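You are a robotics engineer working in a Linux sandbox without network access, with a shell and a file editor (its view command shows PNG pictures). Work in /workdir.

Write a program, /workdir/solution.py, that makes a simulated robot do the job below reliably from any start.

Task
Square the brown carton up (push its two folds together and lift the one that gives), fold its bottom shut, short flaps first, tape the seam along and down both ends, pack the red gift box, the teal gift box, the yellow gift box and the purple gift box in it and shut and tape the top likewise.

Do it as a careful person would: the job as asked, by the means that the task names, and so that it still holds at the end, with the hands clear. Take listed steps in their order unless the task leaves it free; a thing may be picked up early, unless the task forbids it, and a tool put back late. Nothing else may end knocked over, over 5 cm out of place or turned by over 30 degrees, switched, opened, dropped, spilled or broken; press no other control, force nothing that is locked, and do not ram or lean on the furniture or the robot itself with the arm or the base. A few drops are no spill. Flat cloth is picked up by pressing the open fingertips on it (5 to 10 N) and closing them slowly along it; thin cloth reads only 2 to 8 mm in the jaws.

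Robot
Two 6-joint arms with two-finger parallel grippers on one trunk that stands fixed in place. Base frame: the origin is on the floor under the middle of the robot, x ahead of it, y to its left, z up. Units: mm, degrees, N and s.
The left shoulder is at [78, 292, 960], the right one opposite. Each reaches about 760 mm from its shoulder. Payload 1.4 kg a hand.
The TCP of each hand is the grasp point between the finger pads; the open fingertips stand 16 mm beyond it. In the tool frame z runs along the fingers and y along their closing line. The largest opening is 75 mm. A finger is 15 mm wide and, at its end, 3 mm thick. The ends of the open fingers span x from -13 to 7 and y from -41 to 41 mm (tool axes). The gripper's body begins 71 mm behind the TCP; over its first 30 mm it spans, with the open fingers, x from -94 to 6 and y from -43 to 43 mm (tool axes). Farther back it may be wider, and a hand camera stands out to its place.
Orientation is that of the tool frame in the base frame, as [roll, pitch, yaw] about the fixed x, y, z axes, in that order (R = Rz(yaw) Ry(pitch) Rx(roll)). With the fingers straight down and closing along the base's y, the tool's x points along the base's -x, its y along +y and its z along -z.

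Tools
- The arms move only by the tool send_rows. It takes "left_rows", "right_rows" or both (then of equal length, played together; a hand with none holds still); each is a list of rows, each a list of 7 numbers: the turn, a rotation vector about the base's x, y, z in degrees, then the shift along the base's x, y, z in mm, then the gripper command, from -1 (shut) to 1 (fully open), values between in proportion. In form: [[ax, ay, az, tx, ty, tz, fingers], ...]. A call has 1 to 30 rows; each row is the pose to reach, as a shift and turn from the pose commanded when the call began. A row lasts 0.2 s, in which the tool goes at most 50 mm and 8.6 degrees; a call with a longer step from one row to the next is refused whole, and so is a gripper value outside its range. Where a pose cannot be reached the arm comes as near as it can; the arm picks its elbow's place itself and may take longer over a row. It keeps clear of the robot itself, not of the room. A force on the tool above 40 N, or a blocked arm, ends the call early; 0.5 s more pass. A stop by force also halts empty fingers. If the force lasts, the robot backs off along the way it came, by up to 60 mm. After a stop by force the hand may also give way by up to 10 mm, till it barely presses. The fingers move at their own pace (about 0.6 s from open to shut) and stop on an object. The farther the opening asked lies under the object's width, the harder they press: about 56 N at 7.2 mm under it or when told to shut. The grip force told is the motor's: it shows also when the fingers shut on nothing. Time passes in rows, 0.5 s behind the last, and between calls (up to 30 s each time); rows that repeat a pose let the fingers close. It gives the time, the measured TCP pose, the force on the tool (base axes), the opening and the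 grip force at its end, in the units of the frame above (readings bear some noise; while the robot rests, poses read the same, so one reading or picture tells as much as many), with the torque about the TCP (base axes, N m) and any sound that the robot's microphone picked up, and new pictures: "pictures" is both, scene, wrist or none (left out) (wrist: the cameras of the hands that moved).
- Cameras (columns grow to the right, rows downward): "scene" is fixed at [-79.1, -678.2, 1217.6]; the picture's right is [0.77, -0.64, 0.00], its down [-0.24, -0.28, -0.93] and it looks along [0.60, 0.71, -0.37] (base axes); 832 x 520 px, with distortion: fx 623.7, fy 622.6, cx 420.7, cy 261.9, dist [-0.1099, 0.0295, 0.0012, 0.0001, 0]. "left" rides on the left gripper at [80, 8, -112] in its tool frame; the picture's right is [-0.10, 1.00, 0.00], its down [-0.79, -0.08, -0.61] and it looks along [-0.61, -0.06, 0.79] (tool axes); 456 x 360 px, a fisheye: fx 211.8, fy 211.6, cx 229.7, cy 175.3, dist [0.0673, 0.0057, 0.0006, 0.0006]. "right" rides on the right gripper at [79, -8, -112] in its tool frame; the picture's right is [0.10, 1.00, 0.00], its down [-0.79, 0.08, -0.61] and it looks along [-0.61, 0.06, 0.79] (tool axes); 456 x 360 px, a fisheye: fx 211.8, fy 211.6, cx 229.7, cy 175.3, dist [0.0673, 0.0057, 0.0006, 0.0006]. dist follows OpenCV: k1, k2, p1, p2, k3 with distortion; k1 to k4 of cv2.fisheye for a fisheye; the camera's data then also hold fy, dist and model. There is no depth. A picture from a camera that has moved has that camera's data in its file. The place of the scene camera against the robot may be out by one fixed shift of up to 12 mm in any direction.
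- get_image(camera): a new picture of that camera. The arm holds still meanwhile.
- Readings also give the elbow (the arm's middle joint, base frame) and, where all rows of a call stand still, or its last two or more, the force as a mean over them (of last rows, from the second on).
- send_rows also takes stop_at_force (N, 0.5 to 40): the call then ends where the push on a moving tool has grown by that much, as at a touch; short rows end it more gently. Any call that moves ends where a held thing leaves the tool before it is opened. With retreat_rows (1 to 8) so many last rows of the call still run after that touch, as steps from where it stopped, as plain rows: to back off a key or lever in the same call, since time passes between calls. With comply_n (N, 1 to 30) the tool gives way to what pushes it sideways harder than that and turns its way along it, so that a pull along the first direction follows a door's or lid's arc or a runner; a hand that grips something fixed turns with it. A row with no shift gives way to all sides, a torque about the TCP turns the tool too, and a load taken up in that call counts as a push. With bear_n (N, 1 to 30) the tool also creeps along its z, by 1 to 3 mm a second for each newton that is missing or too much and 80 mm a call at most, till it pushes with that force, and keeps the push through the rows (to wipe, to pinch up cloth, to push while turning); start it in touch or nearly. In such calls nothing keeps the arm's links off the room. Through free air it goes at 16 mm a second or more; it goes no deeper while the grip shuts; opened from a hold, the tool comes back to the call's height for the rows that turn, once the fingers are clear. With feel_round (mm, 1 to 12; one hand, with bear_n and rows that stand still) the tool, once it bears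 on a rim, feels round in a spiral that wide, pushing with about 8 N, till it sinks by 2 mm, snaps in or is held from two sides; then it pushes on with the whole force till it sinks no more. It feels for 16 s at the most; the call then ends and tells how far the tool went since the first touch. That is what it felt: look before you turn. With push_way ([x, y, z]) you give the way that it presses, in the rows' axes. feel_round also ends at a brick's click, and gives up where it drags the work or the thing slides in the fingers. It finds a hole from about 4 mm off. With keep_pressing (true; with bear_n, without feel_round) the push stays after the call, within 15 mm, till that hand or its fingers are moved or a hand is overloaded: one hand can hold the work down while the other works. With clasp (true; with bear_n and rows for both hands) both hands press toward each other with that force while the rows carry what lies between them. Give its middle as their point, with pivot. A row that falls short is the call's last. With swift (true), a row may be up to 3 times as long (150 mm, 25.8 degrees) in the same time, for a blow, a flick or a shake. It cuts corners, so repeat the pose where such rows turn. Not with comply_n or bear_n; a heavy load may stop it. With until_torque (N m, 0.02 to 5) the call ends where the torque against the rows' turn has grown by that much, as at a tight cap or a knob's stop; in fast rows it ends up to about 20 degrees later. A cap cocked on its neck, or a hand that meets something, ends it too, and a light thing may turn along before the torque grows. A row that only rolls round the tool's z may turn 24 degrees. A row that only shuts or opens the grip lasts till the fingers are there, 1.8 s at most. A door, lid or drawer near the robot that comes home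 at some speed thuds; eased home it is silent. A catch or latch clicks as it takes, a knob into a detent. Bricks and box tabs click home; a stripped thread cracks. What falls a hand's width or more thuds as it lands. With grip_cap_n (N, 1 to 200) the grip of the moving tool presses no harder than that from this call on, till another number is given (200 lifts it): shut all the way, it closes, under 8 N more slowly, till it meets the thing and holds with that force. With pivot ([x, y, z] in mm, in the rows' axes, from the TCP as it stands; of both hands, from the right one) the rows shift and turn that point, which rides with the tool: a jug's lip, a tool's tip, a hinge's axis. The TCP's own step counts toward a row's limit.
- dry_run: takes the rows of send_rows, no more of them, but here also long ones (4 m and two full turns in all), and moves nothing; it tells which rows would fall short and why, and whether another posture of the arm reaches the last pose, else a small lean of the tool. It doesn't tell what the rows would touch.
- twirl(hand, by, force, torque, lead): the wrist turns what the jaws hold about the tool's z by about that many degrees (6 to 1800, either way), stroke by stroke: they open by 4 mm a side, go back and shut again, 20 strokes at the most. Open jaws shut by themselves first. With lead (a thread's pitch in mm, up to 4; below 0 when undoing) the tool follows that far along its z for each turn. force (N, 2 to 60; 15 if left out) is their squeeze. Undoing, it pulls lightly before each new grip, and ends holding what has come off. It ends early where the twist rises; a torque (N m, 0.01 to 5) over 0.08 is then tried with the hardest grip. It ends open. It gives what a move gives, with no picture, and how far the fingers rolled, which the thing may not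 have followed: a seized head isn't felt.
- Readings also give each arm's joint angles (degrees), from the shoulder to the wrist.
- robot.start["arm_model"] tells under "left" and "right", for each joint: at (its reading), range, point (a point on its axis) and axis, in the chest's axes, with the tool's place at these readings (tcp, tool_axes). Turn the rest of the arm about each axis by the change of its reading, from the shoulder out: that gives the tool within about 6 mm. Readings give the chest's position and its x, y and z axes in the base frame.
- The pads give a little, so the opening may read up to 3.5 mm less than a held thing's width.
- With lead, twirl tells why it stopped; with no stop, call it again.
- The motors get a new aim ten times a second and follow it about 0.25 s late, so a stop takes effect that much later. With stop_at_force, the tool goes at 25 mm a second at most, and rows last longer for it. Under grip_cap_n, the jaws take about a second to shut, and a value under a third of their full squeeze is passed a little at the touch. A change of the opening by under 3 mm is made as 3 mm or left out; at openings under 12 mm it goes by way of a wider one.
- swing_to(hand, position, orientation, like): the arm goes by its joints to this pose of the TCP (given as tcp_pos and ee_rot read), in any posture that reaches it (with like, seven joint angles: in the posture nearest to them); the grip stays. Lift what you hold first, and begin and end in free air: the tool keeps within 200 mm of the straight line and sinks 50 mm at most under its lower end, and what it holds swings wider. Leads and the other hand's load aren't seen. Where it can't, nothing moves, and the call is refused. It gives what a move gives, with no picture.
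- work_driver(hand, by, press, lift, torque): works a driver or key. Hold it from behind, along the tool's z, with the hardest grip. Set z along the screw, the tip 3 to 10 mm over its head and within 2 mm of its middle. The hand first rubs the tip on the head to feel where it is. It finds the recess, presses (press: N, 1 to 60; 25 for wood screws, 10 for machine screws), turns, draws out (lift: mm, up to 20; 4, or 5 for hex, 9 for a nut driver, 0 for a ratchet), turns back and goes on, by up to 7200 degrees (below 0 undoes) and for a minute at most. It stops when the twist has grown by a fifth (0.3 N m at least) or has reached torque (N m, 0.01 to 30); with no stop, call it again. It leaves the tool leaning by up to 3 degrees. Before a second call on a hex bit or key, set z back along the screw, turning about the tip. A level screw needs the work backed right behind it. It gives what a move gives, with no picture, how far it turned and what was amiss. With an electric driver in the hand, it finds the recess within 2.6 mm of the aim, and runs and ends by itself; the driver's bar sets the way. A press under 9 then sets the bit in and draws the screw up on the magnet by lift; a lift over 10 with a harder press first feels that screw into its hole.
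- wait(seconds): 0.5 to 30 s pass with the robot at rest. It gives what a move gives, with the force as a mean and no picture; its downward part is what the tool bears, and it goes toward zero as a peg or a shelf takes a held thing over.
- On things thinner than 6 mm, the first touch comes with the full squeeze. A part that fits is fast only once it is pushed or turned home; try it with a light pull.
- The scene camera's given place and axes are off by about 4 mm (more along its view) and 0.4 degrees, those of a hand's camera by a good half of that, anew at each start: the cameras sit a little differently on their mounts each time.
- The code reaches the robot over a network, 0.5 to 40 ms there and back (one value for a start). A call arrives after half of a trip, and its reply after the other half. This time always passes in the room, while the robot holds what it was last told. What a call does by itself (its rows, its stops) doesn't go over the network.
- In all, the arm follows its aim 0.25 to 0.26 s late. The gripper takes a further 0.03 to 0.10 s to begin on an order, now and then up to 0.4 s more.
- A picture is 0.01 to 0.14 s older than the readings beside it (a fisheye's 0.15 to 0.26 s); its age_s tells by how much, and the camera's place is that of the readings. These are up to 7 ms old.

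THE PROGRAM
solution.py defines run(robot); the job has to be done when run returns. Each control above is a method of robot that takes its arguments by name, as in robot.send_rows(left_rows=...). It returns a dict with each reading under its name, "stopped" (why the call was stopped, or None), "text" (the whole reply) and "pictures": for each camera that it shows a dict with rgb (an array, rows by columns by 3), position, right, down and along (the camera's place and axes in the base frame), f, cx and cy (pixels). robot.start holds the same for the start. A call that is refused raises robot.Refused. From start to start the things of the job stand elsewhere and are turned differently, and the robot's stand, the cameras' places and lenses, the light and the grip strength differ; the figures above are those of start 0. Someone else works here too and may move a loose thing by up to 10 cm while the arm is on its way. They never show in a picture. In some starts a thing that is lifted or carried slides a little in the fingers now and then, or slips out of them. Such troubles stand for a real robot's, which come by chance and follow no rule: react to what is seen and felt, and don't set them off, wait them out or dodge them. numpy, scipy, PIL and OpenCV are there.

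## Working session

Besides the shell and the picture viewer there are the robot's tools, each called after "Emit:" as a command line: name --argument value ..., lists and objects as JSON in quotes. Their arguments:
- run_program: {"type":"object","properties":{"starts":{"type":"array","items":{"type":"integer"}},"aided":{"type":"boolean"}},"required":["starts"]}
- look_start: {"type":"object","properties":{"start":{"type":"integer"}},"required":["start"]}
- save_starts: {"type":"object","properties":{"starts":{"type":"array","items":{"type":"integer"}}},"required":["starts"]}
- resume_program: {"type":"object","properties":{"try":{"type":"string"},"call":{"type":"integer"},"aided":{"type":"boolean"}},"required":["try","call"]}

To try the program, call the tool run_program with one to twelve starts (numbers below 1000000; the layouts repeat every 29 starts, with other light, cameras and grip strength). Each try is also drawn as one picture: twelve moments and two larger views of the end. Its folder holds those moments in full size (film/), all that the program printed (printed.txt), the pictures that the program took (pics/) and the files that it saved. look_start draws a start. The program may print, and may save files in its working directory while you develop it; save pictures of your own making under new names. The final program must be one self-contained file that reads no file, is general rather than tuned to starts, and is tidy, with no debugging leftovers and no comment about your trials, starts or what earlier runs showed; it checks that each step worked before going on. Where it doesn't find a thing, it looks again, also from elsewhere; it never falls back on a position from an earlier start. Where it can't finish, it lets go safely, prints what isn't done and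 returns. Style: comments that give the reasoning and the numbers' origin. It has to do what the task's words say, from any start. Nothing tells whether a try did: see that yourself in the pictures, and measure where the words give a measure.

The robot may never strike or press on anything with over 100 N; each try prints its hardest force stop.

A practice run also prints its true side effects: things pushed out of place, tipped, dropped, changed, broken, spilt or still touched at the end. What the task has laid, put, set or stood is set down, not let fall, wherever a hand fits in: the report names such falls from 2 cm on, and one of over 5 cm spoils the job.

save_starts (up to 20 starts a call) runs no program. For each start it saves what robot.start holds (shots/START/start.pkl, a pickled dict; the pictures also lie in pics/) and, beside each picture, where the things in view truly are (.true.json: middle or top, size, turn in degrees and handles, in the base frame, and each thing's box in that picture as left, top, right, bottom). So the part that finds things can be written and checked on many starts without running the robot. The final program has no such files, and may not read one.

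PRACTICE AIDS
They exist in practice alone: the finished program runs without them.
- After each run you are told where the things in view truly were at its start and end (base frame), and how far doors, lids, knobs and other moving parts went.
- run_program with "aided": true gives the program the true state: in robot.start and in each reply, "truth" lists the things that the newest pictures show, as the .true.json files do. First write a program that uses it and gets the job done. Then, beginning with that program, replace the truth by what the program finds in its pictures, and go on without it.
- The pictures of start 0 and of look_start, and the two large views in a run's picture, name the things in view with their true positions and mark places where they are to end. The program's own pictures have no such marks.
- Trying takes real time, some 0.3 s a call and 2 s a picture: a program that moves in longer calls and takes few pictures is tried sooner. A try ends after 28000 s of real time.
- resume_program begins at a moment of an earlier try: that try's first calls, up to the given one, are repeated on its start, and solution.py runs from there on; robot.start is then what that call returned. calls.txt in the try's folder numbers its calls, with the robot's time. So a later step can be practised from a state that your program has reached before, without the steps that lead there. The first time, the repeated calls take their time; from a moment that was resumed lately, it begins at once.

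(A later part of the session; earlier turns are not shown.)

```bash
cd /workdir; sed -n 720,1000p src/f_steps.py
```

```text
        self.maybe = [self.box, self.box.but(flaps=(90,) * 4)]
        arms.settle({"left": hold(58, 75), "right": gun(ON_WALL + 18, -40, -3)})
        arms.go({"left": [hold(38, 70, -4 * Z), hold(24, 58, -9 * Z), hold(10, 50, -11 * Z)]}, pace=8, learn=0.5, free={"left": Z}, slack=26)
        pressing, both = hold(6, 50, -17 * Z), {"left": Z, "right": U}
        arms.go({"left": pressing, "right": gun(ON_WALL, -40, -3, -U)}, pace=6, learn=0.6, free=both, slack=26)
        self.eyes.peek()  # DEV
        self.tied = True
        arms.listen()
        arms.go({"left": pressing._replace(force=pressing.force + 2.5 * U), "right": gun(ON_WALL, -40, -3, -6.5 * U)}, pace=6, learn=0.6, free=both, slack=26)
        arms.go({"right": gun(ON_WALL, -18, -3, 1.5 * Z - 6.5 * U)}, pace=6, learn=0.4, free={"right": U})
        self.eyes.peek()  # DEV
        self.follow(1)
        sounds = [arms.listen()]
        arms.go({"right": [gun(ON_WALL, -2, -3, 1.5 * Z - 6 * U), gun(ON_WALL - 4, ON_TOP + 2, 0, Z - 1.5 * U), gun(ON_WALL - 26, ON_TOP + 3, 0, -U)]}, pace=6)
        arms.go({"right": [gun(ON_WALL - 28, ON_TOP, 0, -U - 7 * Z), gun(70, ON_TOP, 0, -U - 9 * Z)]}, pace=7, learn=0.6, free={"right": Z})
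        arms.go({"right": gun(45, ON_TOP, 0, -U - 9 * Z)}, pace=7, learn=0.6, free={"right": Z})
        self.eyes.peek()  # DEV

        # The tape holds the flaps now. The left hand makes way, and presses beside the seam.
        lean = self.far_lean()
        along = [(5, ON_TOP, 12), (-35, ON_TOP, 26), (-65, ON_TOP, 40), (-90, ON_TOP, lean - 4)]
        down = [(-ON_WALL - 10, 0, lean), (-ON_WALL, -48, lean), (-ON_WALL - 8, -48, 28), (-ON_WALL - 25, -45, 40), (-ON_WALL - 40, -30, 45)]
        passing = np.concatenate([arms.body("right", arms.solve("right", gun(*w))[0]) for w in along + down])
        best = merged({u: arms["left"].rank([Stop(self.box.point(u, 58, a), blocks=self.around(), near=[self.box.hull()]) for a in (6, 45)],
                               lambda G: (angle(G[..., 2], -Z) - 40) ** 2 / 300, other=passing, want=22, keep=1200) for u in (-78, -40, 0)})
        note('press', best.cost[0], best.room[0], best.variant[0], (self.box.axes.T @ best.R[0]).T[[0, 2]].round(2).tolist())  # DEV
        press = lambda a, force=ZERO: Way(self.box.point(best.variant[0], 58, a), best.R[0], 0, force)
        arms.relax("left")
        arms.go({"left": [pressing._replace(at=arms.at("left"), force=ZERO), hold(60, 50)]})
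        self.travel(left=press(50))
        arms.go({"left": press(20)}, learn=0.8)
        arms.go({"left": [press(6, -2 * Z), press(6, -15 * Z)]}, pace=9)
        self.eyes.peek()  # DEV
        for w in along:
            arms.go({"right": gun(*w, -U - 7 * Z)}, pace=8, learn=0.6, free={"right": Z}, slack=22)
        return sounds + [arms.listen()]

    def tape_off(self):
        """Roll down the left wall; returns the sounds of that."""
        arms, U, gun, pressing, lean = self.arms, self.box.U, self.gun, self.arms.way["left"], self.far_lean()
        arms.nudge["right"] = arms.nudge["right"] + Z * (arms.way["right"].at - arms.at("right"))[2]  # the roller is known to be on the top
        arms.go({"right": [gun(-105, ON_TOP, lean, -U - 5 * Z), gun(-ON_WALL, ON_TOP - 6, lean, -U - Z), gun(-ON_WALL - 10, -10, lean, -Z)]}, pace=6)
        self.eyes.peek()  # DEV
        arms.go({"right": gun(-ON_WALL, -12, lean, 2.5 * U - Z)}, pace=6, learn=0.6, free={"right": U})  # higher, it would roll back over the corner
        self.follow(-1)
        arms.listen()
        arms.go({"left": pressing._replace(force=pressing.force - 2.5 * U), "right": gun(-ON_WALL, -14, lean, 6 * U - Z)}, pace=6, learn=0.5, free={"left": Z, "right": U}, slack=26)
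        self.eyes.peek()  # DEV
        for a in (-32, -50):
            arms.go({"right": gun(-ON_WALL, a, lean, 6 * U - Z)}, pace=6, learn=0.5, free={"right": U})
            self.eyes.peek()  # DEV
        return [arms.listen()]

    def cut(self):
        """At the foot of the left wall, the gun is raised till its blade cuts the tape."""
        arms, gun, left = self.arms, self.gun, self.arms.way["left"]._replace(force=ZERO)
        for out, a, tilt, push in ((3, -50, 36, 4), (8, -50, 24, 3), (8, -62, 24, 3), (14, -66, 12, 2)):
            arms.go({"right": gun(-ON_WALL - out, a, tilt, push * self.box.U)}, pace=9)
            if "snap" in arms.listen():
                break
        else:
            raise Trouble("the tape isn't cut")
        self.tied = False
        arms.relax()
        arms.go({"left": [left, left._replace(at=left.at + 14 * Z)], "right": [gun(-ON_WALL - 25, -45, 40), gun(-ON_WALL - 40, -30, 45)]})
        self.box = self.box.but(flaps=(90,) * 4)
        self.travel(pace=26, left=ASIDE["left"], right=gun(ON_WALL, 80, 0))

    def tape(self):
        """Tape that is laid rips off the roll: the seam counts as taped if each stretch was heard, and no spot is seen bare."""
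        self.take_gun()
        sounds = self.tape_on() + self.tape_off()
        self.cut()
        self.put_gun()
        self.look()
        note('sounds', [s.count('rip') for s in sounds])  # DEV
        if all("rip" in heard for heard in sounds) and min(self.box.flaps) > 75 and not self.eyes.bare_spots(self.box):
            self.strips += 1

    # -------- turning over

    def clasp(self, state, stages):
        """The shut fingertips clasp the carton by its end walls and take it through the stages.

        state(t) gives the point between the fingertips, the hands' turn, and the carton."""
        arms, first, last = self.arms, stages[0], stages[-1]

        def ranking(h):
            s, stops = SIDE[h], []
            for t, out in ((first, 30), *((t, 3) for t in stages), (last, 30)):
                axle, T, carton = state(t)
                stops.append(Stop(axle + s * carton.U * (113.5 + out), T, self.around() + carton.blocks()))
            return arms[h].rank(stops, lambda G: (angle(G[..., 2], -s * self.box.U) - 45) ** 2 / 100, want=12)

        chosen, _ = choose_both(**{h: ranking(h) for h in SIDE})

        def ways(t, out=3, push=4.5, up=0):
            axle, T, carton = state(t)
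            return {h: Way(axle + s * carton.U * (113.5 + out) + up * Z, T @ chosen[h], 0, -s * carton.U * push) for h, s in SIDE.items()}

        self.approach(**ways(first, 40, 0, 15))
        arms.settle(ways(first, 20, 0))
        arms.go(ways(first, push=1), pace=5, learn=0.5, free={h: self.box.U for h in SIDE})
        arms.go(ways(first), pace=4, dwell=2)
        self.eyes.peek()  # DEV
        for a, b in zip(stages, stages[1:]):
            arms.go(together([ways(t) for t in np.linspace(a, b, 6)[1:]]), pace=9)
            self.eyes.peek()  # DEV
        arms.relax()
        arms.go(together([ways(last, push=0), ways(last, 30, 0)]), pace=8)

    def move_back(self):
        box = self.box

        def state(f):
            spin = yawed(f * (self.berth.yaw - box.yaw))
            carton = box.but(centre=between(box.centre, self.berth.centre, f), U=spin @ box.U)
            return carton.point(0, 0, -30), spin, carton

        self.moves += 1
        self.clasp(state, (0, 0.5, 1))
        self.box = state(1)[2]

    def tip_over(self):
        """Lay the carton on its far wall, so that its open end faces the robot.

        It is clasped nearer to the robot than its weight: then the weight turns it the same way as
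        the hands do. Past `turned` it pivots on its far edge."""
        box, yaw, turned = self.box, -76.0, 55
        ahead = yawed(yaw)[:, 1]
        goal = Carton.lying(*(self.spot(227 + 30, 180, yaw, (455, -150)) + 37 * ahead[:2]), yaw, sealed=True)
        half, tall = 78.5, HALF_HEIGHT[LONG] + FLAP

        def state(t):
            f = ease(t / turned)
            spin = yawed(f * (yaw - box.yaw))
            U = spin @ box.U
            edge = between(box.centre + half * box.N - tall * Z, goal.centre + tall * goal.A - half * Z, f)
            axes = turn(-U * t) @ spin @ box.axes
            centre = edge + axes @ [0, -half, tall] + Z * np.interp(t, (0, 15, turned - 8, turned + 12, 90), (0, 8, 12, 0, -3))
            return centre + axes @ [0, -40, 13], turn(-U * min(t, turned)) @ spin, box.but(centre=centre, U=U, A=axes[:, 2])

        self.maybe = [box, goal, Carton.standing(*goal.centre[:2], yaw, sealed=True)]
        self.clasp(state, (0, 28, turned, 90))
        self.box = goal

    # -------- packing

    def beside(self, name):
        """Everything but this gift."""
        return ROOM + self.eyes.blocks(name) + self.box.blocks()

    def pick(self, h, name, grip):
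        arms, eyes = self.arms, self.eyes
        self.travel(**{h: on_gift(gift_pose(eyes.places[name], 70), grip, 75), OTHER[h]: ASIDE[OTHER[h]]})
        arms.settle({h: on_gift(gift_pose(eyes.close_look(h, name, self.box), 42), grip)})
        gift = eyes.close_look(h, name, self.box)
        arms.settle({h: on_gift(gift_pose(gift), grip)}, pace=12)
        arms.grip({h: on_gift(gift_pose(gift), grip)}, *ON_GIFT)
        arms.held[h] = Held(arms.width(h), np.c_[(GIFT_BALLS[:, :3] - GIFT_GRIP * Z) @ grip, GIFT_BALLS[:, 3]])
        self.carried[h] = name, eyes.places.pop(name), grip
        arms.go({h: [on_gift(gift_pose(gift, up), grip) for up in (12, OVER_GIFTS)]})

    def release(self, h, way, opening):
        """Aimed a little low, the gift is sure to stand when the jaws open."""
        arms = self.arms
        arms.go({h: way._replace(at=way.at - 3 * Z)}, pace=5)
        arms.held[h] = NOTHING
        del self.carried[h]
        arms.go({h: arms.way[h]._replace(opening=opening)}, dwell=3)

    def set_down(self, h, goal, grip):
        arms, name = self.arms, self.carried[h][0]
        self.travel(pace=30, **{h: on_gift(gift_pose(goal, OVER_GIFTS), grip)})
        arms.go({h: on_gift(gift_pose(goal, 18), grip)}, learn=0.85)
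        self.release(h, on_gift(gift_pose(goal), grip), 75)
        self.eyes.places[name] = goal
        arms.go({h: on_gift(gift_pose(goal, 60), grip)})

    def hand_over(self, name, hands, leans):
        """The best way for one of these hands to stand a gift where the right hand can take it at one of the leans.

        Returns (cost, hand, the gift's place, its new place, grip)."""
        arms, eyes, gift, blocks = self.arms, self.eyes, self.eyes.places[name], self.beside(name)
        x, y = (v.ravel() for v in np.meshgrid(np.arange(eyes.edge + 36, 620, 14.0), np.arange(-380, 220, 14.0)))
        feet, board = np.c_[x, y, np.full_like(x, TABLE)], eyes.boards["gift"]
        on_board = np.abs((feet - board.centre) @ board.axes)[:, :2].max(1) < board.half[0] - 30
        feet[on_board, 2] = ON_BOARD
        room = clearance(dots(feet + 5 * Z)[:, None], [b for b in eyes.blocks(name) if b is not board] + [self.box.hull()])
        feet = feet[(room > 52) & (on_board | (clearance(dots(feet + 5 * Z)[:, None], [board]) > 44))]
        turns = lambda lean: yawed(np.arange(0, 360, 15)) @ DOWN @ about(1, -lean)

        def costs(h, lean):
            """For each foot and each turn of the hand."""
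            (q, low), (_, high) = (arms[h].inverse(feet[:, None] + (GIFT_GRIP + up) * Z, turns(lean)) for up in (0, OVER_GIFTS))
            cost = shortfall(np.minimum(low, high), 14) / 4
            near = cost < 40
            cost[near] += shortfall(clearance(arms[h].body(q[near], 75)[:, TIPS:], blocks), 14) / 4
            return cost + 1000 * ~near

        # The gift is square, so the second hand may take it a quarter turn or more from the first.
        then = np.tile(np.min([costs("right", lean) for lean in leans], 0).reshape(-1, 4, 6).min(1), 4) + norm(feet - gift.foot)[:, None] / 100
        options = [(np.inf,)]
        # A gift on its side is taken aslant by one of its ends, and comes upright as the hand leans the other way.
        for h, end in product(hands, (0, 180) if gift.tipped else (0,)):
            start = gift._replace(yaw=gift.yaw + end)
            grips = gift_grips(arms[h], [gift_pose(start, up) for up in (0, OVER_GIFTS)], blocks, leans=ASLANT if gift.tipped else LEANS[::2])
            for lean, k in zip(*np.unique(grips.variant, return_index=True)):
                if grips.cost[k] < 60:
                    total = grips.cost[k] + costs(h, lean) + then
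                    i, j = np.unravel_index(total.argmin(), total.shape)
                    options.append((total[i, j], h, start, Place(feet[i], heading(turns(lean)[j] @ grips.R[k][0])), grips.R[k]))
        best = min(options, key=lambda o: o[0])
        note('transfer', *best[:2], *[g.foot for g in best[3:4]], *[angle(g[:, 2], -Z) for g in best[4:]])  # DEV
        return best

    def pack(self, name):
        """Only the right hand reaches into the carton. A gift that it can't take as it must hold it there is first stood elsewhere."""
        arms, gift, slot = self.arms, self.eyes.places[name], SLOTS[len(self.filled)]
        path = slot_path(self.box, slot)
        packed = [Block(self.box.point(u, n, -54), self.box.axes, GIFT) for u, n, _ in self.filled.values()]
        into = gift_grips(arms["right"], path, self.beside(name) + packed, 66)
        pick = gift_grips(arms["right"], [gift_pose(gift, up) for up in (0, OVER_GIFTS)], self.beside(name))
        total = into.cost[:, None] - into.cost[0] + pick.cost + 1e6 * (gift.tipped + (into.variant[:, None] != pick.variant))
        i, j = np.unravel_index(total.argmin(), total.shape)
        note('pack', name, into.cost[0], into.variant[0], total[i, j], into.variant[i], into.room[i], pick.room[j])  # DEV
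        if total[i, j] > 12:
            cost, *move = self.hand_over(name, SIDE, into.variant[:1])
            if min(cost, total[i, j]) > 35:  # then the left hand brings it just into the right hand's reach
                cost, *move = min((cost, *move), self.hand_over(name, ["left"], (24, 36, 48)), key=lambda o: o[0])
            if min(cost, total[i, j]) > 90:
                raise Trouble(f"the {name} gift box can't be brought to the carton")
            if cost + 12 < total[i, j]:
                h, self.eyes.places[name], goal, grip = move
                self.pick(h, name, grip)
                return self.set_down(h, goal, grip)
        grip = into.R[i]
        self.pick("right", name, pick.R[j])
        ways = [on_gift(pose, grip) for pose in path]
        self.approach(pace=30, right=ways[0])
        arms.settle({"right": ways[0]})
        self.eyes.peek("right")  # DEV
        arms.go({"right": ways[1:3]}, learn=0.85)
        arms.go({"right": ways[3]}, pace=10, learn=0.6)
        self.eyes.peek("right")  # DEV
        arms.go({"right": ways[4]._replace(at=ways[4].at + 6 * Z)}, pace=10, learn=0.6)
        self.release("right", ways[4], 66)
        self.filled[name] = slot
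        arms.go({"right": [ways[3], ways[1]]})
        self.eyes.peek("right")  # DEV
        if not self.eyes.sees_inside("right", name, self.box):
            del self.filled[name]
            self.eyes.places[name] = Place(np.array([*self.box.centre[:2], TABLE]), 0)
            self.eyes.missing.add(name)


def run(robot):
    job, tries = Job(robot), Counter()
    try:
        job.box = job.eyes.survey()
        while steps := job.to_do():
            what, how = steps[0]
            tries[what] += 1
            if tries[what] > TRIES:
                raise Trouble(f"{TRIES} tries to {what} have failed")
            print(what)
            job.attempt(how)
        print("Done.")
    except (Trouble, robot.Refused) as trouble:
        print("Giving up:", trouble)
        if job.box:
            job.give_up()
        print("Not done:", "; ".join(what for what, _ in job.to_do()) if job.box else "the whole job")
```

```bash
cd /workdir; cat dev/l.sh; echo; cat dev/harness.py; cat dev/exp.py; ls runs | tail -30
```

```text
#!/bin/sh
# l.sh RUN START step : the log of the first occurrence of a step, compact
awk -v s="== $3" '$0==s{n++} n==1&&/KEPT/{exit} n==1' /workdir/runs/$1_start$2/say.txt | grep -v "^search\|locate\|^check\|^travel\|^choose\|^LOOK\|err " | sed 's/ [prty](-\?[0-9]*,-\?[0-9]*,-[0-9]*)-\?[0-9]\+\/[0-9]*//g; s/ [LR][BT]F=[89][0-9]//g;s/ RW=\(9[0-2]\|8[89]\)//; s/ o0//g; s/ t90//' | awk '/^     /{printf " | %s", $0; next} {printf "\n%s", $0}' | sed 's/  */ /g' | cut -c1-${4:-170}

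# ================================================================ DEV HARNESS
import pickle,sys
np.set_printoptions(precision=1,suppress=True,linewidth=220)
_out=None; CALL=[0]; JOB=[None]
I=lambda v:'('+','.join(str(int(round(x))) for x in v)+')'
def _f(a):
    if isinstance(a,(float,np.floating)): return f'{a:.1f}'
    if isinstance(a,(tuple,list)) and not hasattr(a,'_fields'): return '['+' '.join(x if isinstance(x,str) else f'{x:.2f}'.rstrip('0').rstrip('.') if isinstance(x,float) else _f(x) for x in a)+']'
    return str(a)
def note(*a):
    global _out
    if _out is None: _out=open('say.txt','w')
    print(*map(_f,a),file=_out,flush=True)
TRUTH={}; LAST=[]
def _truth(r):
    for t in r.get('truth',[]): TRUTH[t['name']]=dict(t,call=CALL[0])
def lagtxt(s,h):
    (p,R),(q,S)=TOLD[h].forward(s.sent[h]),TOLD[h].forward(s.reading(h)); a=norm(rotvec(R@S.T))
    return f' L{norm(p-q):.0f}/{a:.0f}' if a>11 or norm(p-q)>60 else ''
def _log(s):
    CALL[0]+=1; r=s.reply; b=JOB[0].box if JOB[0] else None; _truth(r)
    if not hasattr(s,'_last'): s._last={}
    out=[]
    for h in SIDE:
        w=s.way[h]
        if s._last.get(h) is w and norm(s._last[h+'p']-s.at(h))<2: continue
        s._last[h]=w; s._last[h+'p']=s.at(h); L=(lambda v:v@b.axes) if b else (lambda v:v)
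        out.append(f"{h[0]}{I(b.local(s.at(h)) if b else s.at(h))} e{I(L(s.at(h)-w.at))} F{I(L(s.push(h)))} o{s.width(h):.0f}"+lagtxt(s,h))
    note(CALL[0],f"{r['clock']:.0f}s",*out,r['stopped'] or '',r.get('heard',''))
Arms.log=_log
def state(r):
    T={t['name']:t for t in r.get('truth',[])}; out=[]
    for n,t in T.items():
        if 'now' in t and (abs(t['now'])>1.5) and not any(k in n for k in('back wall','left wall')): out.append(''.join(w[0] for w in n.split()[2:]).upper()+f"={t['now']:.0f}")
    if 'brown carton left wall' in T and 'brown carton right wall' in T:
        a,b=[np.array(T[f'brown carton {s} wall']['centre']) for s in('left','right')]; out.append(I((a+b)/2)+f'y{heading(b-a):.0f}')
    if 'brown carton' in T: out.append(f"t{T['brown carton']['tilt']}")
    b=JOB[0].box if JOB[0] else None
    for n,t in T.items():
        if 'gift box' in n and b is not None and abs(b.local(np.array(t['centre']))[:2]/[115,80]).max()<1: out.append(n[0]+I(b.local(np.array(t['centre'])))+f"{wrap(t['yaw']-b.yaw,90):.0f}/{t['tilt']:.0f}")
    note('     ',*sorted(out))
class Spy:
    "counts calls and notes the truth"
    def __init__(s,r): s.r=r; s.start=r.start; s.Refused=r.Refused; _truth(r.start)
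    def __getattr__(s,k): return getattr(s.r,k)
    def get_image(s,camera): r=s.r.get_image(camera=camera); CALL[0]+=1; _truth(r); s.last=r; return r
PEEK=[False]
def _peek(s,*cams):
    if FAKE or not PEEK[0]: return
    for c in cams or ('scene',): r=s.robot.get_image(camera=c)
    state(r)
Eyes.peek=_peek
def taken(e,name,picture,joints):
    if FAKE or not SAVE[0]: return
    pickle.dump((name,picture,joints,np.vstack([e.arms.body(h) for h in SIDE])+[0,0,0,3],dict(TRUTH),enc(JOB[0].box),enc({k:v for k,v in e.__dict__.items() if k not in('robot','arms','cameras','views')})),open(f'take{CALL[0]}.pkl','wb'))
SAVE=[True]
def seen(e,best,views):
    b=best[1]; draw(f'look{CALL[0]}.png',3,1.2,things=[e.carton_thing(b,(0,)*8)] if b else None); T={n[13:]:t for n,t in TRUTH.items() if n.startswith('brown carton') and t['call']>CALL[0]-3}
    note('LOOK',round(100*best[0]),b and np.array(b.pose()),b and ('up' if b.upright else 'lying'))
    if b and 'left wall' in T and 'right wall' in T:
        p,q=[np.array(T[f'{k} wall']['centre']) for k in('left','right')]; note('   err',b.centre-(p+q)/2,wrap(b.yaw-heading(q-p),180),'corner',T['right wall']['now'],*[''.join(w[0] for w in n.split()).upper()+f"={t['now']:.0f}" for n,t in T.items() if 'flap' in n and abs(t['now'])>1.5])
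def enc(v):
    if isinstance(v,Arm): return ('@arm',v.hand)
    if hasattr(v,'_fields'): return ('@',type(v).__name__,[enc(x) for x in v])
    if type(v) is tuple: return ('@t',[enc(x) for x in v])
    if isinstance(v,dict): return {k:enc(x) for k,x in v.items()}
    if isinstance(v,list): return [enc(x) for x in v]
    if type(v).__module__==enc.__module__ and hasattr(v,'__dict__'): return ('@',type(v).__name__,enc(v.__dict__))
    return v
def dec(v,arms=None):
    if isinstance(v,tuple) and v and isinstance(v[0],str) and v[0]=='@t': return tuple(dec(x,arms) for x in v[1])
    if isinstance(v,tuple) and v and isinstance(v[0],str) and v[0]=='@arm': return arms[v[1]]
    if isinstance(v,tuple) and v and isinstance(v[0],str) and v[0]=='@':
        c=globals()[v[1]]
        if isinstance(v[2],list): return c(*[dec(x,arms) for x in v[2]])
        o=c.__new__(c); o.__dict__.update(dec(v[2],arms))
        if c is Block: o.__init__(o.centre,o.axes,2*o.half)
        return o
    if isinstance(v,dict): return {k:dec(x,arms) for k,x in v.items()}
    if isinstance(v,list): return [dec(x,arms) for x in v]
    return v
def _key(r): return np.array([r['clock'],*r['right_tcp_pos'],*r['left_tcp_pos']])
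def keep(job,tag=''):
    if FAKE: return
    job.arms.wait(.5); note('=== KEPT',tag,'at call',CALL[0])
    a={k:v for k,v in job.arms.__dict__.items() if k not in('robot','reply','_last','model')}; e={k:v for k,v in job.eyes.__dict__.items() if k not in('robot','arms','views')}
    j={k:v for k,v in job.__dict__.items() if k not in('arms','eyes')}; m={h:(job.arms[h].offset.value,job.arms[h].mounting.value) for h in SIDE}
    for f in ('/workdir/dev/st/'+'_'.join(map(str,_key(job.arms.reply))),'state.pkl'): pickle.dump((enc(a),enc(e),enc(j),CALL[0],TRUTH,m),open(f,'wb'))
def load_state(job,f):
    a,e,j,CALL[0],T,m=pickle.load(open(f,'rb')); job.arms.__dict__.update(dec(a)); job.eyes.__dict__.update(dec(e,job.arms)); job.__dict__.update(dec(j)); TRUTH.update(T); JOB[0]=job
    for h in SIDE: job.arms[h].offset.value[:],job.arms[h].mounting.value[:]=m[h]
def begin(robot):
    "a Job, at the start or at a kept moment"
    spy=Spy(robot)
    if robot.start['clock']<1: JOB[0]=Job(spy); return JOB[0]
    spy.start=dict(robot.start,pictures=pickle.load(open('/workdir/shots/0/start.pkl','rb'))['pictures']); job=Job(spy)
    me=_key(job.arms.reply); d,f=min((abs(np.array(f.split('_'),float)-me).max(),f) for f in os.listdir('/workdir/dev/st'))
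    assert d<2,'no state'
    load_state(job,'/workdir/dev/st/'+f); return job
FAKE=False
def why(arm,stops,R,point,opening,cost):
    note('why',arm.hand,float(cost),R.T[[0,2]].round(2).tolist())
    for k,s in enumerate(stops):
        q,m=arm.inverse(s.at-s.turn@R@point,s.turn@R); b=arm.body(q,opening); c=[clearance(b[TIPS:],[x]) for x in s.blocks]+[60]
        note('  ',k,I(s.at),I(q),f'm{m:.0f}',f'c{min(c):.0f}@{np.argmin(c)}',f'n{clearance(b[FINGERS:],s.near):.0f}')
WHY=[False]

def draw(name='/workdir/dev/z.png',cols=4,k=1,V=None,things=None):
    if FAKE: return
    V,things,edges=V or LAST[0],things or LAST[1],LAST[2]; ims=[]
    for v in V:
        im=cv2.resize(np.clip(v.image*165*(.6+.4*v.usable[...,None]),0,255).astype(np.uint8),None,fx=k,fy=k,interpolation=cv2.INTER_CUBIC)
        for t in things:
            b=t.blocks(); i,l,_,_=outline(v,b,[x for u in things if u is not t for x in u.blocks()])
            if len(i):
                for u in v.project(placed(b,i,l)): cv2.circle(im,tuple(((u+.5)*k-.5).round().astype(int)),1,(255,0,255),-1)
        for e in edges:
            if e.view is v:
                for u in e.found: cv2.circle(im,tuple(((u+.5)*k-.5).round().astype(int)),1,(0,255,0),-1)
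        ims.append(cv2.resize(im,(int(456*k),int(360*k)),interpolation=cv2.INTER_AREA))
    while len(ims)%cols: ims.append(ims[0]*0)
    cv2.imwrite(name.replace('.png','.jpg') if name[0]!='/' else name,np.vstack([np.hstack(ims[j:j+cols]) for j in range(0,len(ims),cols)])[...,::-1])
def top_view(V,z=TABLE,s=2.,what=None):
    x,y=np.meshgrid(np.arange(950,200,-s),np.arange(480,-800,-s),indexing='ij'); P=np.stack([x,y,0*x+z],-1); A=[]
    for v in V:
        uv=v.project(P); im=sample(v.image if what is None else v.colour(what),uv).reshape(x.shape+(-1,)); im[sample(v.usable,uv)<.5]=np.nan; A.append(im)
    return np.nan_to_num(np.nanmedian(A,0))

def flat_truth(T):
    C={n[13:]:np.array(t['centre'],float) for n,t in T.items() if n.startswith('brown carton ') and 'centre' in t and 'inside' not in n}
    f=Carton.lying(0,0,0,FLAT).panels(); key={'left':(SHORT,-1),'right':(SHORT,1),'back':(LONG,1),'front':(LONG,-1)}
    A=[];B=[]
    for n,c in C.items():
        w=n.split(); A.append(f[(0 if w[1]=='wall' else 1 if w[1]=='bottom' else -1,*key[w[0]])].centre); B.append(c)
    A,B=np.array(A),np.array(B); return least_squares(lambda p:((A@yawed(p[2]).T+[p[0],p[1],0])-B)[:,:2].ravel(),[450,-100,-80]).x
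def report(eyes,views,flat,things):
    for h in SIDE: note(h,eyes.arms[h].offset.value,eyes.arms[h].mounting.value,eyes.cameras[h].error.value)
    note('scene',eyes.cameras['scene'].error.value,'edge',eyes.edge,'strays',[int(norm(v.stray.value*[7,7,7,1,1,1])) for v in views])
    note('fits',int(100*flat.fit),{n:int(100*t.fit) for n,t in things.items()},'card',things['card'].pose.value)
    if 'brown carton' in TRUTH:
        out=['flat',flat.pose.value-flat_truth(TRUTH)]
        for n,t in things.items():
            T=TRUTH.get({'gun':'red tape gun','gift':'gift board','tape':'tape board'}.get(n,n+' gift box'))
            if T: p=T['centre']+(n=='gun')*yawed(T['yaw'])@[36.5,7.5,0]; out+=[n,np.r_[t.pose.value[:2]-p[:2],wrap(t.pose.value[2]-T['yaw'],90)]]
        note(*out)


SHORTS={'open the':'open','stand it on its end':'stand','square':'square','move it':'back',"fold the bottom's s":'short',"fold the bottom's l":'long','tape the b':'tape','tip':'tip','stand it on its b':'up',
 'pack the r':'pack0','pack the t':'pack1','pack the y':'pack2','pack the p':'pack3',"fold the top's s":'top',"fold the top's l":'toplong','tape the t':'tape2','put the':'home'}
def plan(job,catch=False):
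    def survey(): job.box=job.eyes.survey()
    if job.box is None: yield 'survey',survey
    tries=Counter()
    while steps:=job.to_do():
        what,how=steps[0]; n=next(v for k,v in SHORTS.items() if what.startswith(k)); 
        if n=='open' and job.box.corner>4.5: n='open2'
        tries[n]+=1
        def f():
            if tries[n]>(5 if catch else 3): raise Trouble('too many tries')
            if catch: return job.attempt(how)
            job.maybe=[]; how(); job.look()
        yield n,f


def missed(h,d,slack):
    if FAKE: return
    f=sys._getframe(2)
    if f.f_code.co_name=='settle': f=f.f_back
    open('miss.txt','a').write(f"{f.f_code.co_name}+{f.f_lineno-f.f_code.co_firstlineno} {h} {slack} {d:.1f}\n")
STOP={}
def run(robot):
    job=begin(robot); PEEK[0]=True; SAVE[0]=True; first=None
    try:
        for n,f in plan(job,True):
            first=first or n; note('==',n); f(); keep(job,n)
            if n==STOP.get(first): break
        else: note('DONE')
    except Trouble as t: note('GIVE UP',t); job.eyes.peek('scene','right','left')
080_start69
080_start70
080_start71
081_start77
081_start79
081_start85
081_start88
081_start89
081_start99
082_start116
082_start120
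082_start123
082_start127
082_start128
082_start130
082_start133
082_start134
082_start135
082_start137
082_start138
082_start143
083_start0
084_start0
085_start116
085_start127
085_start128
085_start131
085_start133
085_start134
085_start138
```

```bash
cd /workdir; dev/l.sh 085 127 long 200 | head -70
```

```text
== long
both [21.49 64 2 26.79] 12.0 8.2 -26.0 10.0 [[0.34 0.53 -0.77] [0.38 -0.83 -0.4]] [[-0.28 -0.74 -0.62] [0.34 0.53 -0.78]]
154 308s l(-26,-106,103) e(-1,2,-3) F(0,0,0) r(10,109,107) e(1,-1,-1) F(0,0,0) 
sight [ 0.7 -0.3 3.3] [ 0.3 -2.5 2.2] 98 82
157 309s l(-25,-107,91) e(0,1,4) F(2,0,-1) r(10,109,84) e(1,0,-3) F(0,0,1) 
158 310s l(-25,-103,74) e(0,-3,0) F(2,0,-1) r(8,102,75) e(-2,0,0) F(0,1,0) 
159 313s l(-28,-85,57) e(-3,8,-5) F(3,2,-5) r(7,86,64) e(-2,-9,1) F(0,-1,-5) 
160 314s l(-28,-68,53) e(-2,6,-6) F(2,2,-5) r(7,73,62) e(-2,-2,2) F(0,-3,-5) L52/11 | (447,-140,866)y-51 BBF=16 FBF=22
162 316s l(-28,-51,45) e(-3,1,-6) F(2,2,-6) r(7,52,53) e(-2,-2,1) F(0,-2,-5) | (447,-140,866)y-51 BBF=34 FBF=36
164 318s l(-27,-43,39) e(-2,-7,3) F(4,3,-9) L83/14 r(5,25,25) e(-4,-11,-12) F(0,-2,-5) | (448,-140,866)y-50 BBF=74 BTF=2 FBF=48
166 319s l(-24,-45,30) e(2,-18,8) F(3,3,-9) L93/16 r(4,21,16) e(-5,-6,-6) F(1,-1,-6) | (450,-138,866)y-50 BBF=83 BTF=5 FBF=52 FTF=-3
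168 321s l(-15,-61,34) e(10,-36,30) F(1,6,-10) L119/22 r(11,48,25) e(2,24,21) F(1,-2,-8) L62/12 stopped in row 5 (left hand): the arm was blocked (hand on something outside); the commanded pose is now
CUT stopped in row 5 (left hand): the arm was blocked (hand on something outside); the commanded pose is now the measured one None
169 322s l(-32,-62,38) e(0,-3,2) F(0,1,0) r(15,40,37) e(0,0,0) F(0,0,0) 
170 323s r(15,46,44) e(0,6,7) F(0,-1,-1) 
TROUBLE a move was cut short: stopped in row 5 (left hand): the arm was blocked (hand on something outside); the commanded pose is now the measured one | (454,-138,866)y-53 BBF=55 FBF=39
174 324s l(-32,-64,39) e(0,-2,1) F(0,0,0) r(15,49,46) e(0,3,2) F(0,-1,0) 
175 325s l(-42,-61,53) e(1,-8,0) F(-3,1,1) 
176 326s r(18,37,59) e(-1,5,1) F(0,-1,1) 
177 328s l(-44,-57,115) e(-1,-3,-4) F(-1,0,0) r(18,32,120) e(-1,0,-4) F(0,-1,1) 
178 335s l(-413,83,77) e(0,0,1) F(0,0,-1) o75 r(13,44,107) e(163,175,31) F(0,-1,1) 
179 339s r(-149,-131,78) e(1,0,2) F(0,0,-2) o75 
183 341s 
```

```bash
cd /workdir; for s in 131 133 134; do dev/l.sh 085 $s long 190 | head -13 | sed 's/stopped in.*//'; done; dev/l.sh 085 116 top 190 | sed -n '/^both/,$p' | awk '/^both/{n++} n==2' | head -24
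```

```text
== long
both [22.13 49 1 24.1] 11.5 10.3 -26.0 10.0 [[0.34 0.53 -0.77] [0.38 -0.83 -0.4]] [[-0.28 -0.74 -0.62] [0.34 0.53 -0.78]]
159 320s l(-30,-110,106) e(-3,-1,0) F(2,-1,-1) r(8,110,108) e(-3,1,1) F(0,0,0) 
sight [0.3 1.4 2.2] [ 0.2 -1.3 2.5] 96 78
162 322s l(-27,-110,92) e(-1,-1,5) F(2,0,-1) r(9,110,84) e(-1,1,-4) F(0,0,1) 
163 323s l(-27,-105,74) e(0,-4,0) F(2,0,-1) r(11,102,75) e(0,0,0) F(0,1,1) 
164 325s l(-27,-82,56) e(-1,11,-6) F(2,2,-4) r(9,86,63) e(-2,-9,1) F(0,-1,-5) 
165 327s l(-27,-67,53) e(-1,6,-7) F(1,3,-5) L62/10 r(9,72,62) e(-2,-3,1) F(0,-3,-5) | (446,-170,866)y-50 BBF=16 FBF=21
167 328s l(-28,-49,43) e(-2,4,-8) F(-1,3,-4) L60/11 r(9,54,55) e(-1,0,3) F(0,-2,-5) | (445,-170,866)y-51 BBF=31 FBF=37
169 330s l(-28,-45,41) e(-1,-9,5) F(2,4,-8) L89/15 r(6,24,25) e(-5,-11,-11) F(0,-2,-5) | (446,-168,866)y-51 BBF=73 BTF=2 FBF=42
171 331s l(-26,-40,37) e(1,-12,15) F(7,3,-11) L99/16 r(6,20,15) e(-5,-8,-6) F(1,0,-6) | (448,-168,866)y-51 BBF=83 BTF=3 FBF=48 FTF=-2
173 333s l(-22,-49,21) e(5,-24,17) F(3,3,-9) L104/18 r(8,32,12) e(-2,8,8) F(1,1,-8) 

== long
both [21.32 66 1 26.83] 11.5 8.4 -26.0 10.0 [[0.34 0.53 -0.77] [0.38 -0.83 -0.4]] [[-0.28 -0.74 -0.62] [0.34 0.53 -0.78]]
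169 336s l(-28,-106,106) e(-3,2,-1) F(2,0,-1) r(10,108,110) e(1,-1,3) F(0,1,-1) 
sight [0.1 3.2 0.3] [1.7 2. 2.5] 100 83
172 337s l(-24,-106,91) e(0,2,4) F(2,0,-1) r(8,110,86) e(-1,1,-2) F(0,0,1) 
173 338s l(-24,-102,74) e(0,-2,0) F(2,0,-1) r(8,101,73) e(0,-1,-2) F(0,0,1) 
174 341s l(-26,-85,57) e(-2,8,-5) F(3,2,-4) r(6,85,63) e(-2,-10,1) F(0,-1,-5) 
175 342s l(-26,-68,52) e(-1,6,-7) F(1,2,-5) r(6,73,61) e(-2,-2,1) F(0,-3,-5) | (429,-148,866)y-50 BBF=15 FBF=22
177 344s l(-26,-51,44) e(-2,2,-7) F(-1,2,-4) r(6,54,54) e(-2,1,2) F(0,-3,-5) | (429,-148,866)y-51 BBF=31 FBF=37
179 346s l(-25,-46,42) e(-1,-11,5) F(3,3,-8) L85/15 r(5,29,29) e(-3,-7,-8) F(0,-3,-5) | (430,-148,866)y-51 BBF=68 BTF=2 FBF=42
181 347s l(-25,-47,25) e(0,-19,3) F(1,4,-8) L89/16 r(5,21,15) e(-4,-7,-7) F(0,-1,-5) | (432,-144,866)y-51 BBF=84 BTF=5 FBF=58 FTF=-3
183 349s l(-17,-61,28) e(7,-37,24) F(-1,6,-9) L113/21 r(8,46,24) e(0,22,20) F(1,-1,-8) L60/12 

== long
both [34.99 23 28 24.04] 9.8 5.1 -26.0 26.0 [[-0.03 0.41 -0.91] [0.5 -0.78 -0.37]] [[-0.48 -0.59 -0.65] [0.56 0.36 -0.75]]
170 337s l(-450,71,76) e(-421,181,-31) F(0,0,0) o75 r(31,107,110) e(2,-3,2) F(0,0,-1) 
171 345s l(-31,-106,109) e(-2,3,1) F(2,0,-1) 
sight [1.3 0.6 3. ] [-0. 0.8 1.7] 95 93
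174 346s l(-29,-108,93) e(0,1,6) F(3,0,-1) r(28,109,83) e(-1,0,-5) F(0,0,1) 
175 347s l(-29,-107,74) e(0,-6,0) F(2,-1,-1) r(27,103,76) e(-2,1,1) F(0,0,1) 
176 350s l(-29,-81,60) e(0,13,-3) F(2,2,-5) r(27,87,62) e(-1,-8,-1) F(0,-2,-5) 
177 351s l(-28,-61,54) e(0,13,-6) F(0,2,-5) L62/11 r(27,74,60) e(-1,-1,-1) F(0,-3,-5) L58/11 | (493,-150,866)y-48 BBF=16 FBF=26
179 353s l(-29,-52,48) e(0,2,-4) F(0,2,-4) r(27,54,51) e(-1,0,-1) F(0,-3,-4) | (493,-150,866)y-48 BBF=34 FBF=35
181 355s l(-23,-50,54) e(5,-15,18) F(0,4,-8) L101/17 r(30,49,46) e(1,14,10) F(0,-6,-6) L83/17 
CUT 
both [23.74 156 0 27.97] 8.0 11.8 -26.0 10.0 [[0.37 0.46 -0.81] [0.32 -0.88 -0.35]] [[-0.5 -0.64 -0.59] [0.38 0.45 -0.81]]
518 873s r(11,108,108) e(4,0,1) F(0,0,0) 
sight [ 6.3 -3.2 2.4] 93 41
520 875s r(9,108,82) e(2,0,-4) F(0,0,1) 
521 876s r(6,101,74) e(-1,0,0) F(0,0,1) 
522 878s r(4,86,66) e(-3,-8,5) F(0,-1,-5) 
523 879s r(4,72,64) e(-3,-1,5) F(0,-3,-6) L57/12 | (464,-157,792)y-53 BBF=90 FBF=90 FTF=16 LTF=102
525 881s r(4,48,52) e(-3,-4,2) F(0,-2,-7) | (464,-157,792)y-53 BBF=90 FBF=90 FTF=37 LTF=102
527 882s r(1,24,23) e(-6,-12,-13) F(0,-3,-5) | (464,-157,792)y-54 BBF=90 FBF=90 FTF=78 LTF=102
529 884s r(2,26,26) e(-5,-9,-10) F(0,-1,-2) 
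530 886s l(-97,-25,66) e(1,1,0) F(-1,0,1) 
531 890s l(-26,-112,108) e(-4,-2,0) F(3,0,-1) 
sight [-0.3 -2.5 1.8] 97 32
533 891s l(-23,-112,92) e(0,-1,4) F(3,0,-1) 
534 892s l(-23,-103,76) e(0,-1,1) F(3,0,-1) 
535 894s l(-26,-85,60) e(-3,10,-3) F(6,1,-7) 
536 896s l(-25,-71,57) e(-2,4,-4) F(4,2,-7) L67/11 | (464,-157,792)y-54 BBF=90 BTF=20 FBF=90 FTF=73
538 897s l(-25,-51,47) e(-2,3,-6) F(3,2,-5) | (464,-157,792)y-54 BBF=90 BTF=37 FBF=90 FTF=73
540 899s l(-25,-43,31) e(-2,-8,-6) F(0,4,-7) L78/14 | (464,-157,792)y-54 BBF=90 BTF=58 FBF=90 FTF=73
542 901s l(-23,-50,25) e(0,-22,3) F(2,4,-8) L90/16 r(4,21,14) e(-3,-7,-8) F(0,-1,-5) | (464,-157,792)y-54 BBF=90 BTF=59 FBF=90 FTF=87
544 902s l(-18,-53,21) e(5,-29,17) F(2,4,-9) L105/18 r(4,21,10) e(-3,-3,6) F(0,3,-9) 
TROUBLE something is in the left hand's way | (464,-157,792)y-54 BBF=90 BTF=59 FTF=90
548 905s l(-31,-58,35) e(2,-5,5) F(-1,1,0) r(7,18,31) e(0,0,4) F(0,1,-2) 
549 906s l(-42,-53,42) e(7,-12,12) F(-5,2,1) r(7,21,32) e(-1,3,5) F(0,1,-2) 
```

```bash
cd /workdir; for s in 128 138 116; do dev/l.sh 085 $s long 190 | head -12 | sed 's/stopped in.*//'; done; diff dev/src_v3/f_steps.py src/f_steps.py | grep -A12 -B3 -i "ramp\b\|tilt = \|ridge" | head -70
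```

```text
== long
both [28.28 94 17 26.38] 6.3 10.5 -26.0 10.0 [[0.37 0.46 -0.81] [0.32 -0.88 -0.35]] [[-0.62 -0.45 -0.64] [0.46 0.46 -0.76]]
493 935s l(-37,-84,106) e(-12,27,-3) F(10,-2,-3) r(10,107,110) e(0,-2,3) F(0,1,-1) 
CUT left hand out of reach, approached as far as the arm can row 20 (row 20: the arm would meet the other arm; short by 26.0 mm and 5.0 degrees)
494 936s l(-51,-88,117) e(0,0,1) F(0,0,0) r(8,102,127) e(0,0,0) F(0,0,0) 
495 937s 
TROUBLE a move was cut short: left hand out of reach, approached as far as the arm can | (450,-215,866)y-50
499 938s l(-51,-87,117) e(0,0,0) F(0,0,0) r(7,102,127) e(0,0,0) F(0,0,0) 
500 939s l(-51,-88,131) e(0,-1,-6) F(-2,0,1) 
501 940s r(6,96,145) e(-2,1,-1) F(0,0,0) 
502 941s 

== long
both [24.66 40 31 28.22] 10.5 9.9 -26.0 26.0 [[0.34 0.55 -0.76] [0.21 -0.84 -0.51]] [[-0.47 -0.6 -0.64] [0.46 0.46 -0.76]]
169 331s l(-28,-104,108) e(-2,6,1) F(1,-1,-1) r(29,106,113) e(3,-3,5) F(0,2,-1) 
sight [-0.8 1.6 -0.4] [0.5 0.4 2.2] 98 80
172 332s l(-26,-106,91) e(-1,3,4) F(2,-1,-1) r(30,110,86) e(5,0,-1) F(0,0,0) 
173 334s l(-25,-107,75) e(0,-5,1) F(1,0,-1) r(27,101,73) e(1,-1,-2) F(0,0,1) 
174 336s l(-28,-85,58) e(-2,9,-5) F(2,2,-5) r(23,87,65) e(-2,-8,2) F(0,-1,-5) 
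175 338s l(-28,-71,55) e(-2,3,-6) F(1,3,-5) r(23,75,63) e(-3,0,3) F(0,-3,-6) L56/12 | (450,-148,866)y-50 BBF=14 FBF=19
177 339s l(-28,-55,47) e(-3,-1,-5) F(2,2,-5) r(23,58,57) e(-3,4,5) F(0,-3,-6) | (450,-148,866)y-51 BBF=29 FBF=33
179 341s l(-29,-40,37) e(-3,-5,1) F(3,3,-8) L76/13 r(17,20,19) e(-8,-16,-17) F(0,-2,-5) | (451,-146,866)y-51 BBF=80 BTF=3 FBF=50
181 342s l(-27,-39,25) e(-1,-12,3) F(2,3,-8) L81/14 r(17,20,12) e(-8,-8,-10) F(0,-1,-5) | (452,-146,866)y-51 BBF=88 BTF=3 FBF=64

== long
both [24.82 41 29 28.39] 10.6 9.4 -26.0 26.0 [[0.34 0.55 -0.76] [0.21 -0.84 -0.51]] [[-0.47 -0.6 -0.64] [0.46 0.46 -0.76]]
167 322s l(-26,-106,107) e(0,4,-1) F(0,0,0) r(25,106,109) e(-1,-4,1) F(0,1,-1) 
sight [-1. -2.1 2.3] [ 1.4 -1.6 1.6] 95 76
170 323s l(-25,-108,91) e(0,1,3) F(1,-1,-1) r(27,108,83) e(2,-2,-5) F(0,0,1) 
171 324s l(-27,-105,75) e(-1,-3,1) F(1,0,-1) r(25,102,76) e(0,0,2) F(0,0,0) 
172 327s l(-27,-86,59) e(-1,9,-4) F(2,2,-5) r(24,88,65) e(-2,-7,2) F(0,-1,-5) 
173 328s l(-27,-74,56) e(-1,0,-4) F(1,3,-5) L60/10 r(24,75,64) e(-2,0,3) F(0,-3,-6) L55/12 | (442,-145,866)y-51 BBF=14 FBF=17
175 330s l(-27,-51,45) e(-1,3,-6) F(0,2,-4) r(24,58,57) e(-1,4,5) F(0,-2,-6) | (443,-145,866)y-51 BBF=29 FBF=37
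177 332s l(-27,-41,41) e(-1,-6,4) F(2,3,-8) L78/14 r(19,21,20) e(-6,-15,-16) F(0,-2,-5) | (444,-143,866)y-51 BBF=80 BTF=3 FBF=46
179 333s l(-26,-40,24) e(0,-13,3) F(1,3,-8) L81/14 r(19,20,12) e(-6,-7,-10) F(1,-1,-5) | (446,-142,866)y-51 BBF=88 BTF=4 FBF=64 FTF=-2
>                 opposite = [box.panel(LONG, -sign, max(other - late, 0)) for late in (0, 10) if other < 90]
>                 stops.append(Stop(ramp_place(box, sign, u, 42, own, up), np.eye(3), self.around() + opposite, [box.panel(LONG, sign, own), box.hull()]))
542c567
<                 tilt = np.interp(fold, (0, 45, 65, 90), (slopes.min() - 10, 30, 20, 0))
---
>                 tilt = np.interp(fold, (0, 45, 65, 90), (slopes.min() - 6, 30, 20, 0))
568c593
<         arms.go(ways(SIDE, 92, effort=1.35), dwell=20)
---
>         arms.go(ways(SIDE, 92, effort=1.2), dwell=20)
603a629,630
>         way = on_gun(self.eyes.close_look("right", "gun", self.box), grip)
>         arms.settle({"right": way._replace(at=way.at + 45 * Z)})
606d632
<         arms.settle({"right": way._replace(at=way.at + 40 * Z)})
624,625c650,651
<         grip = max([gun_grip(lean, -1, -226) for lean in (0, 8, 16, 24)],
<                    key=lambda g: min(14, *(arms.solve("right", on_gun(p, g))[1] for p in path(self.eyes.places["gun"]))))
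```

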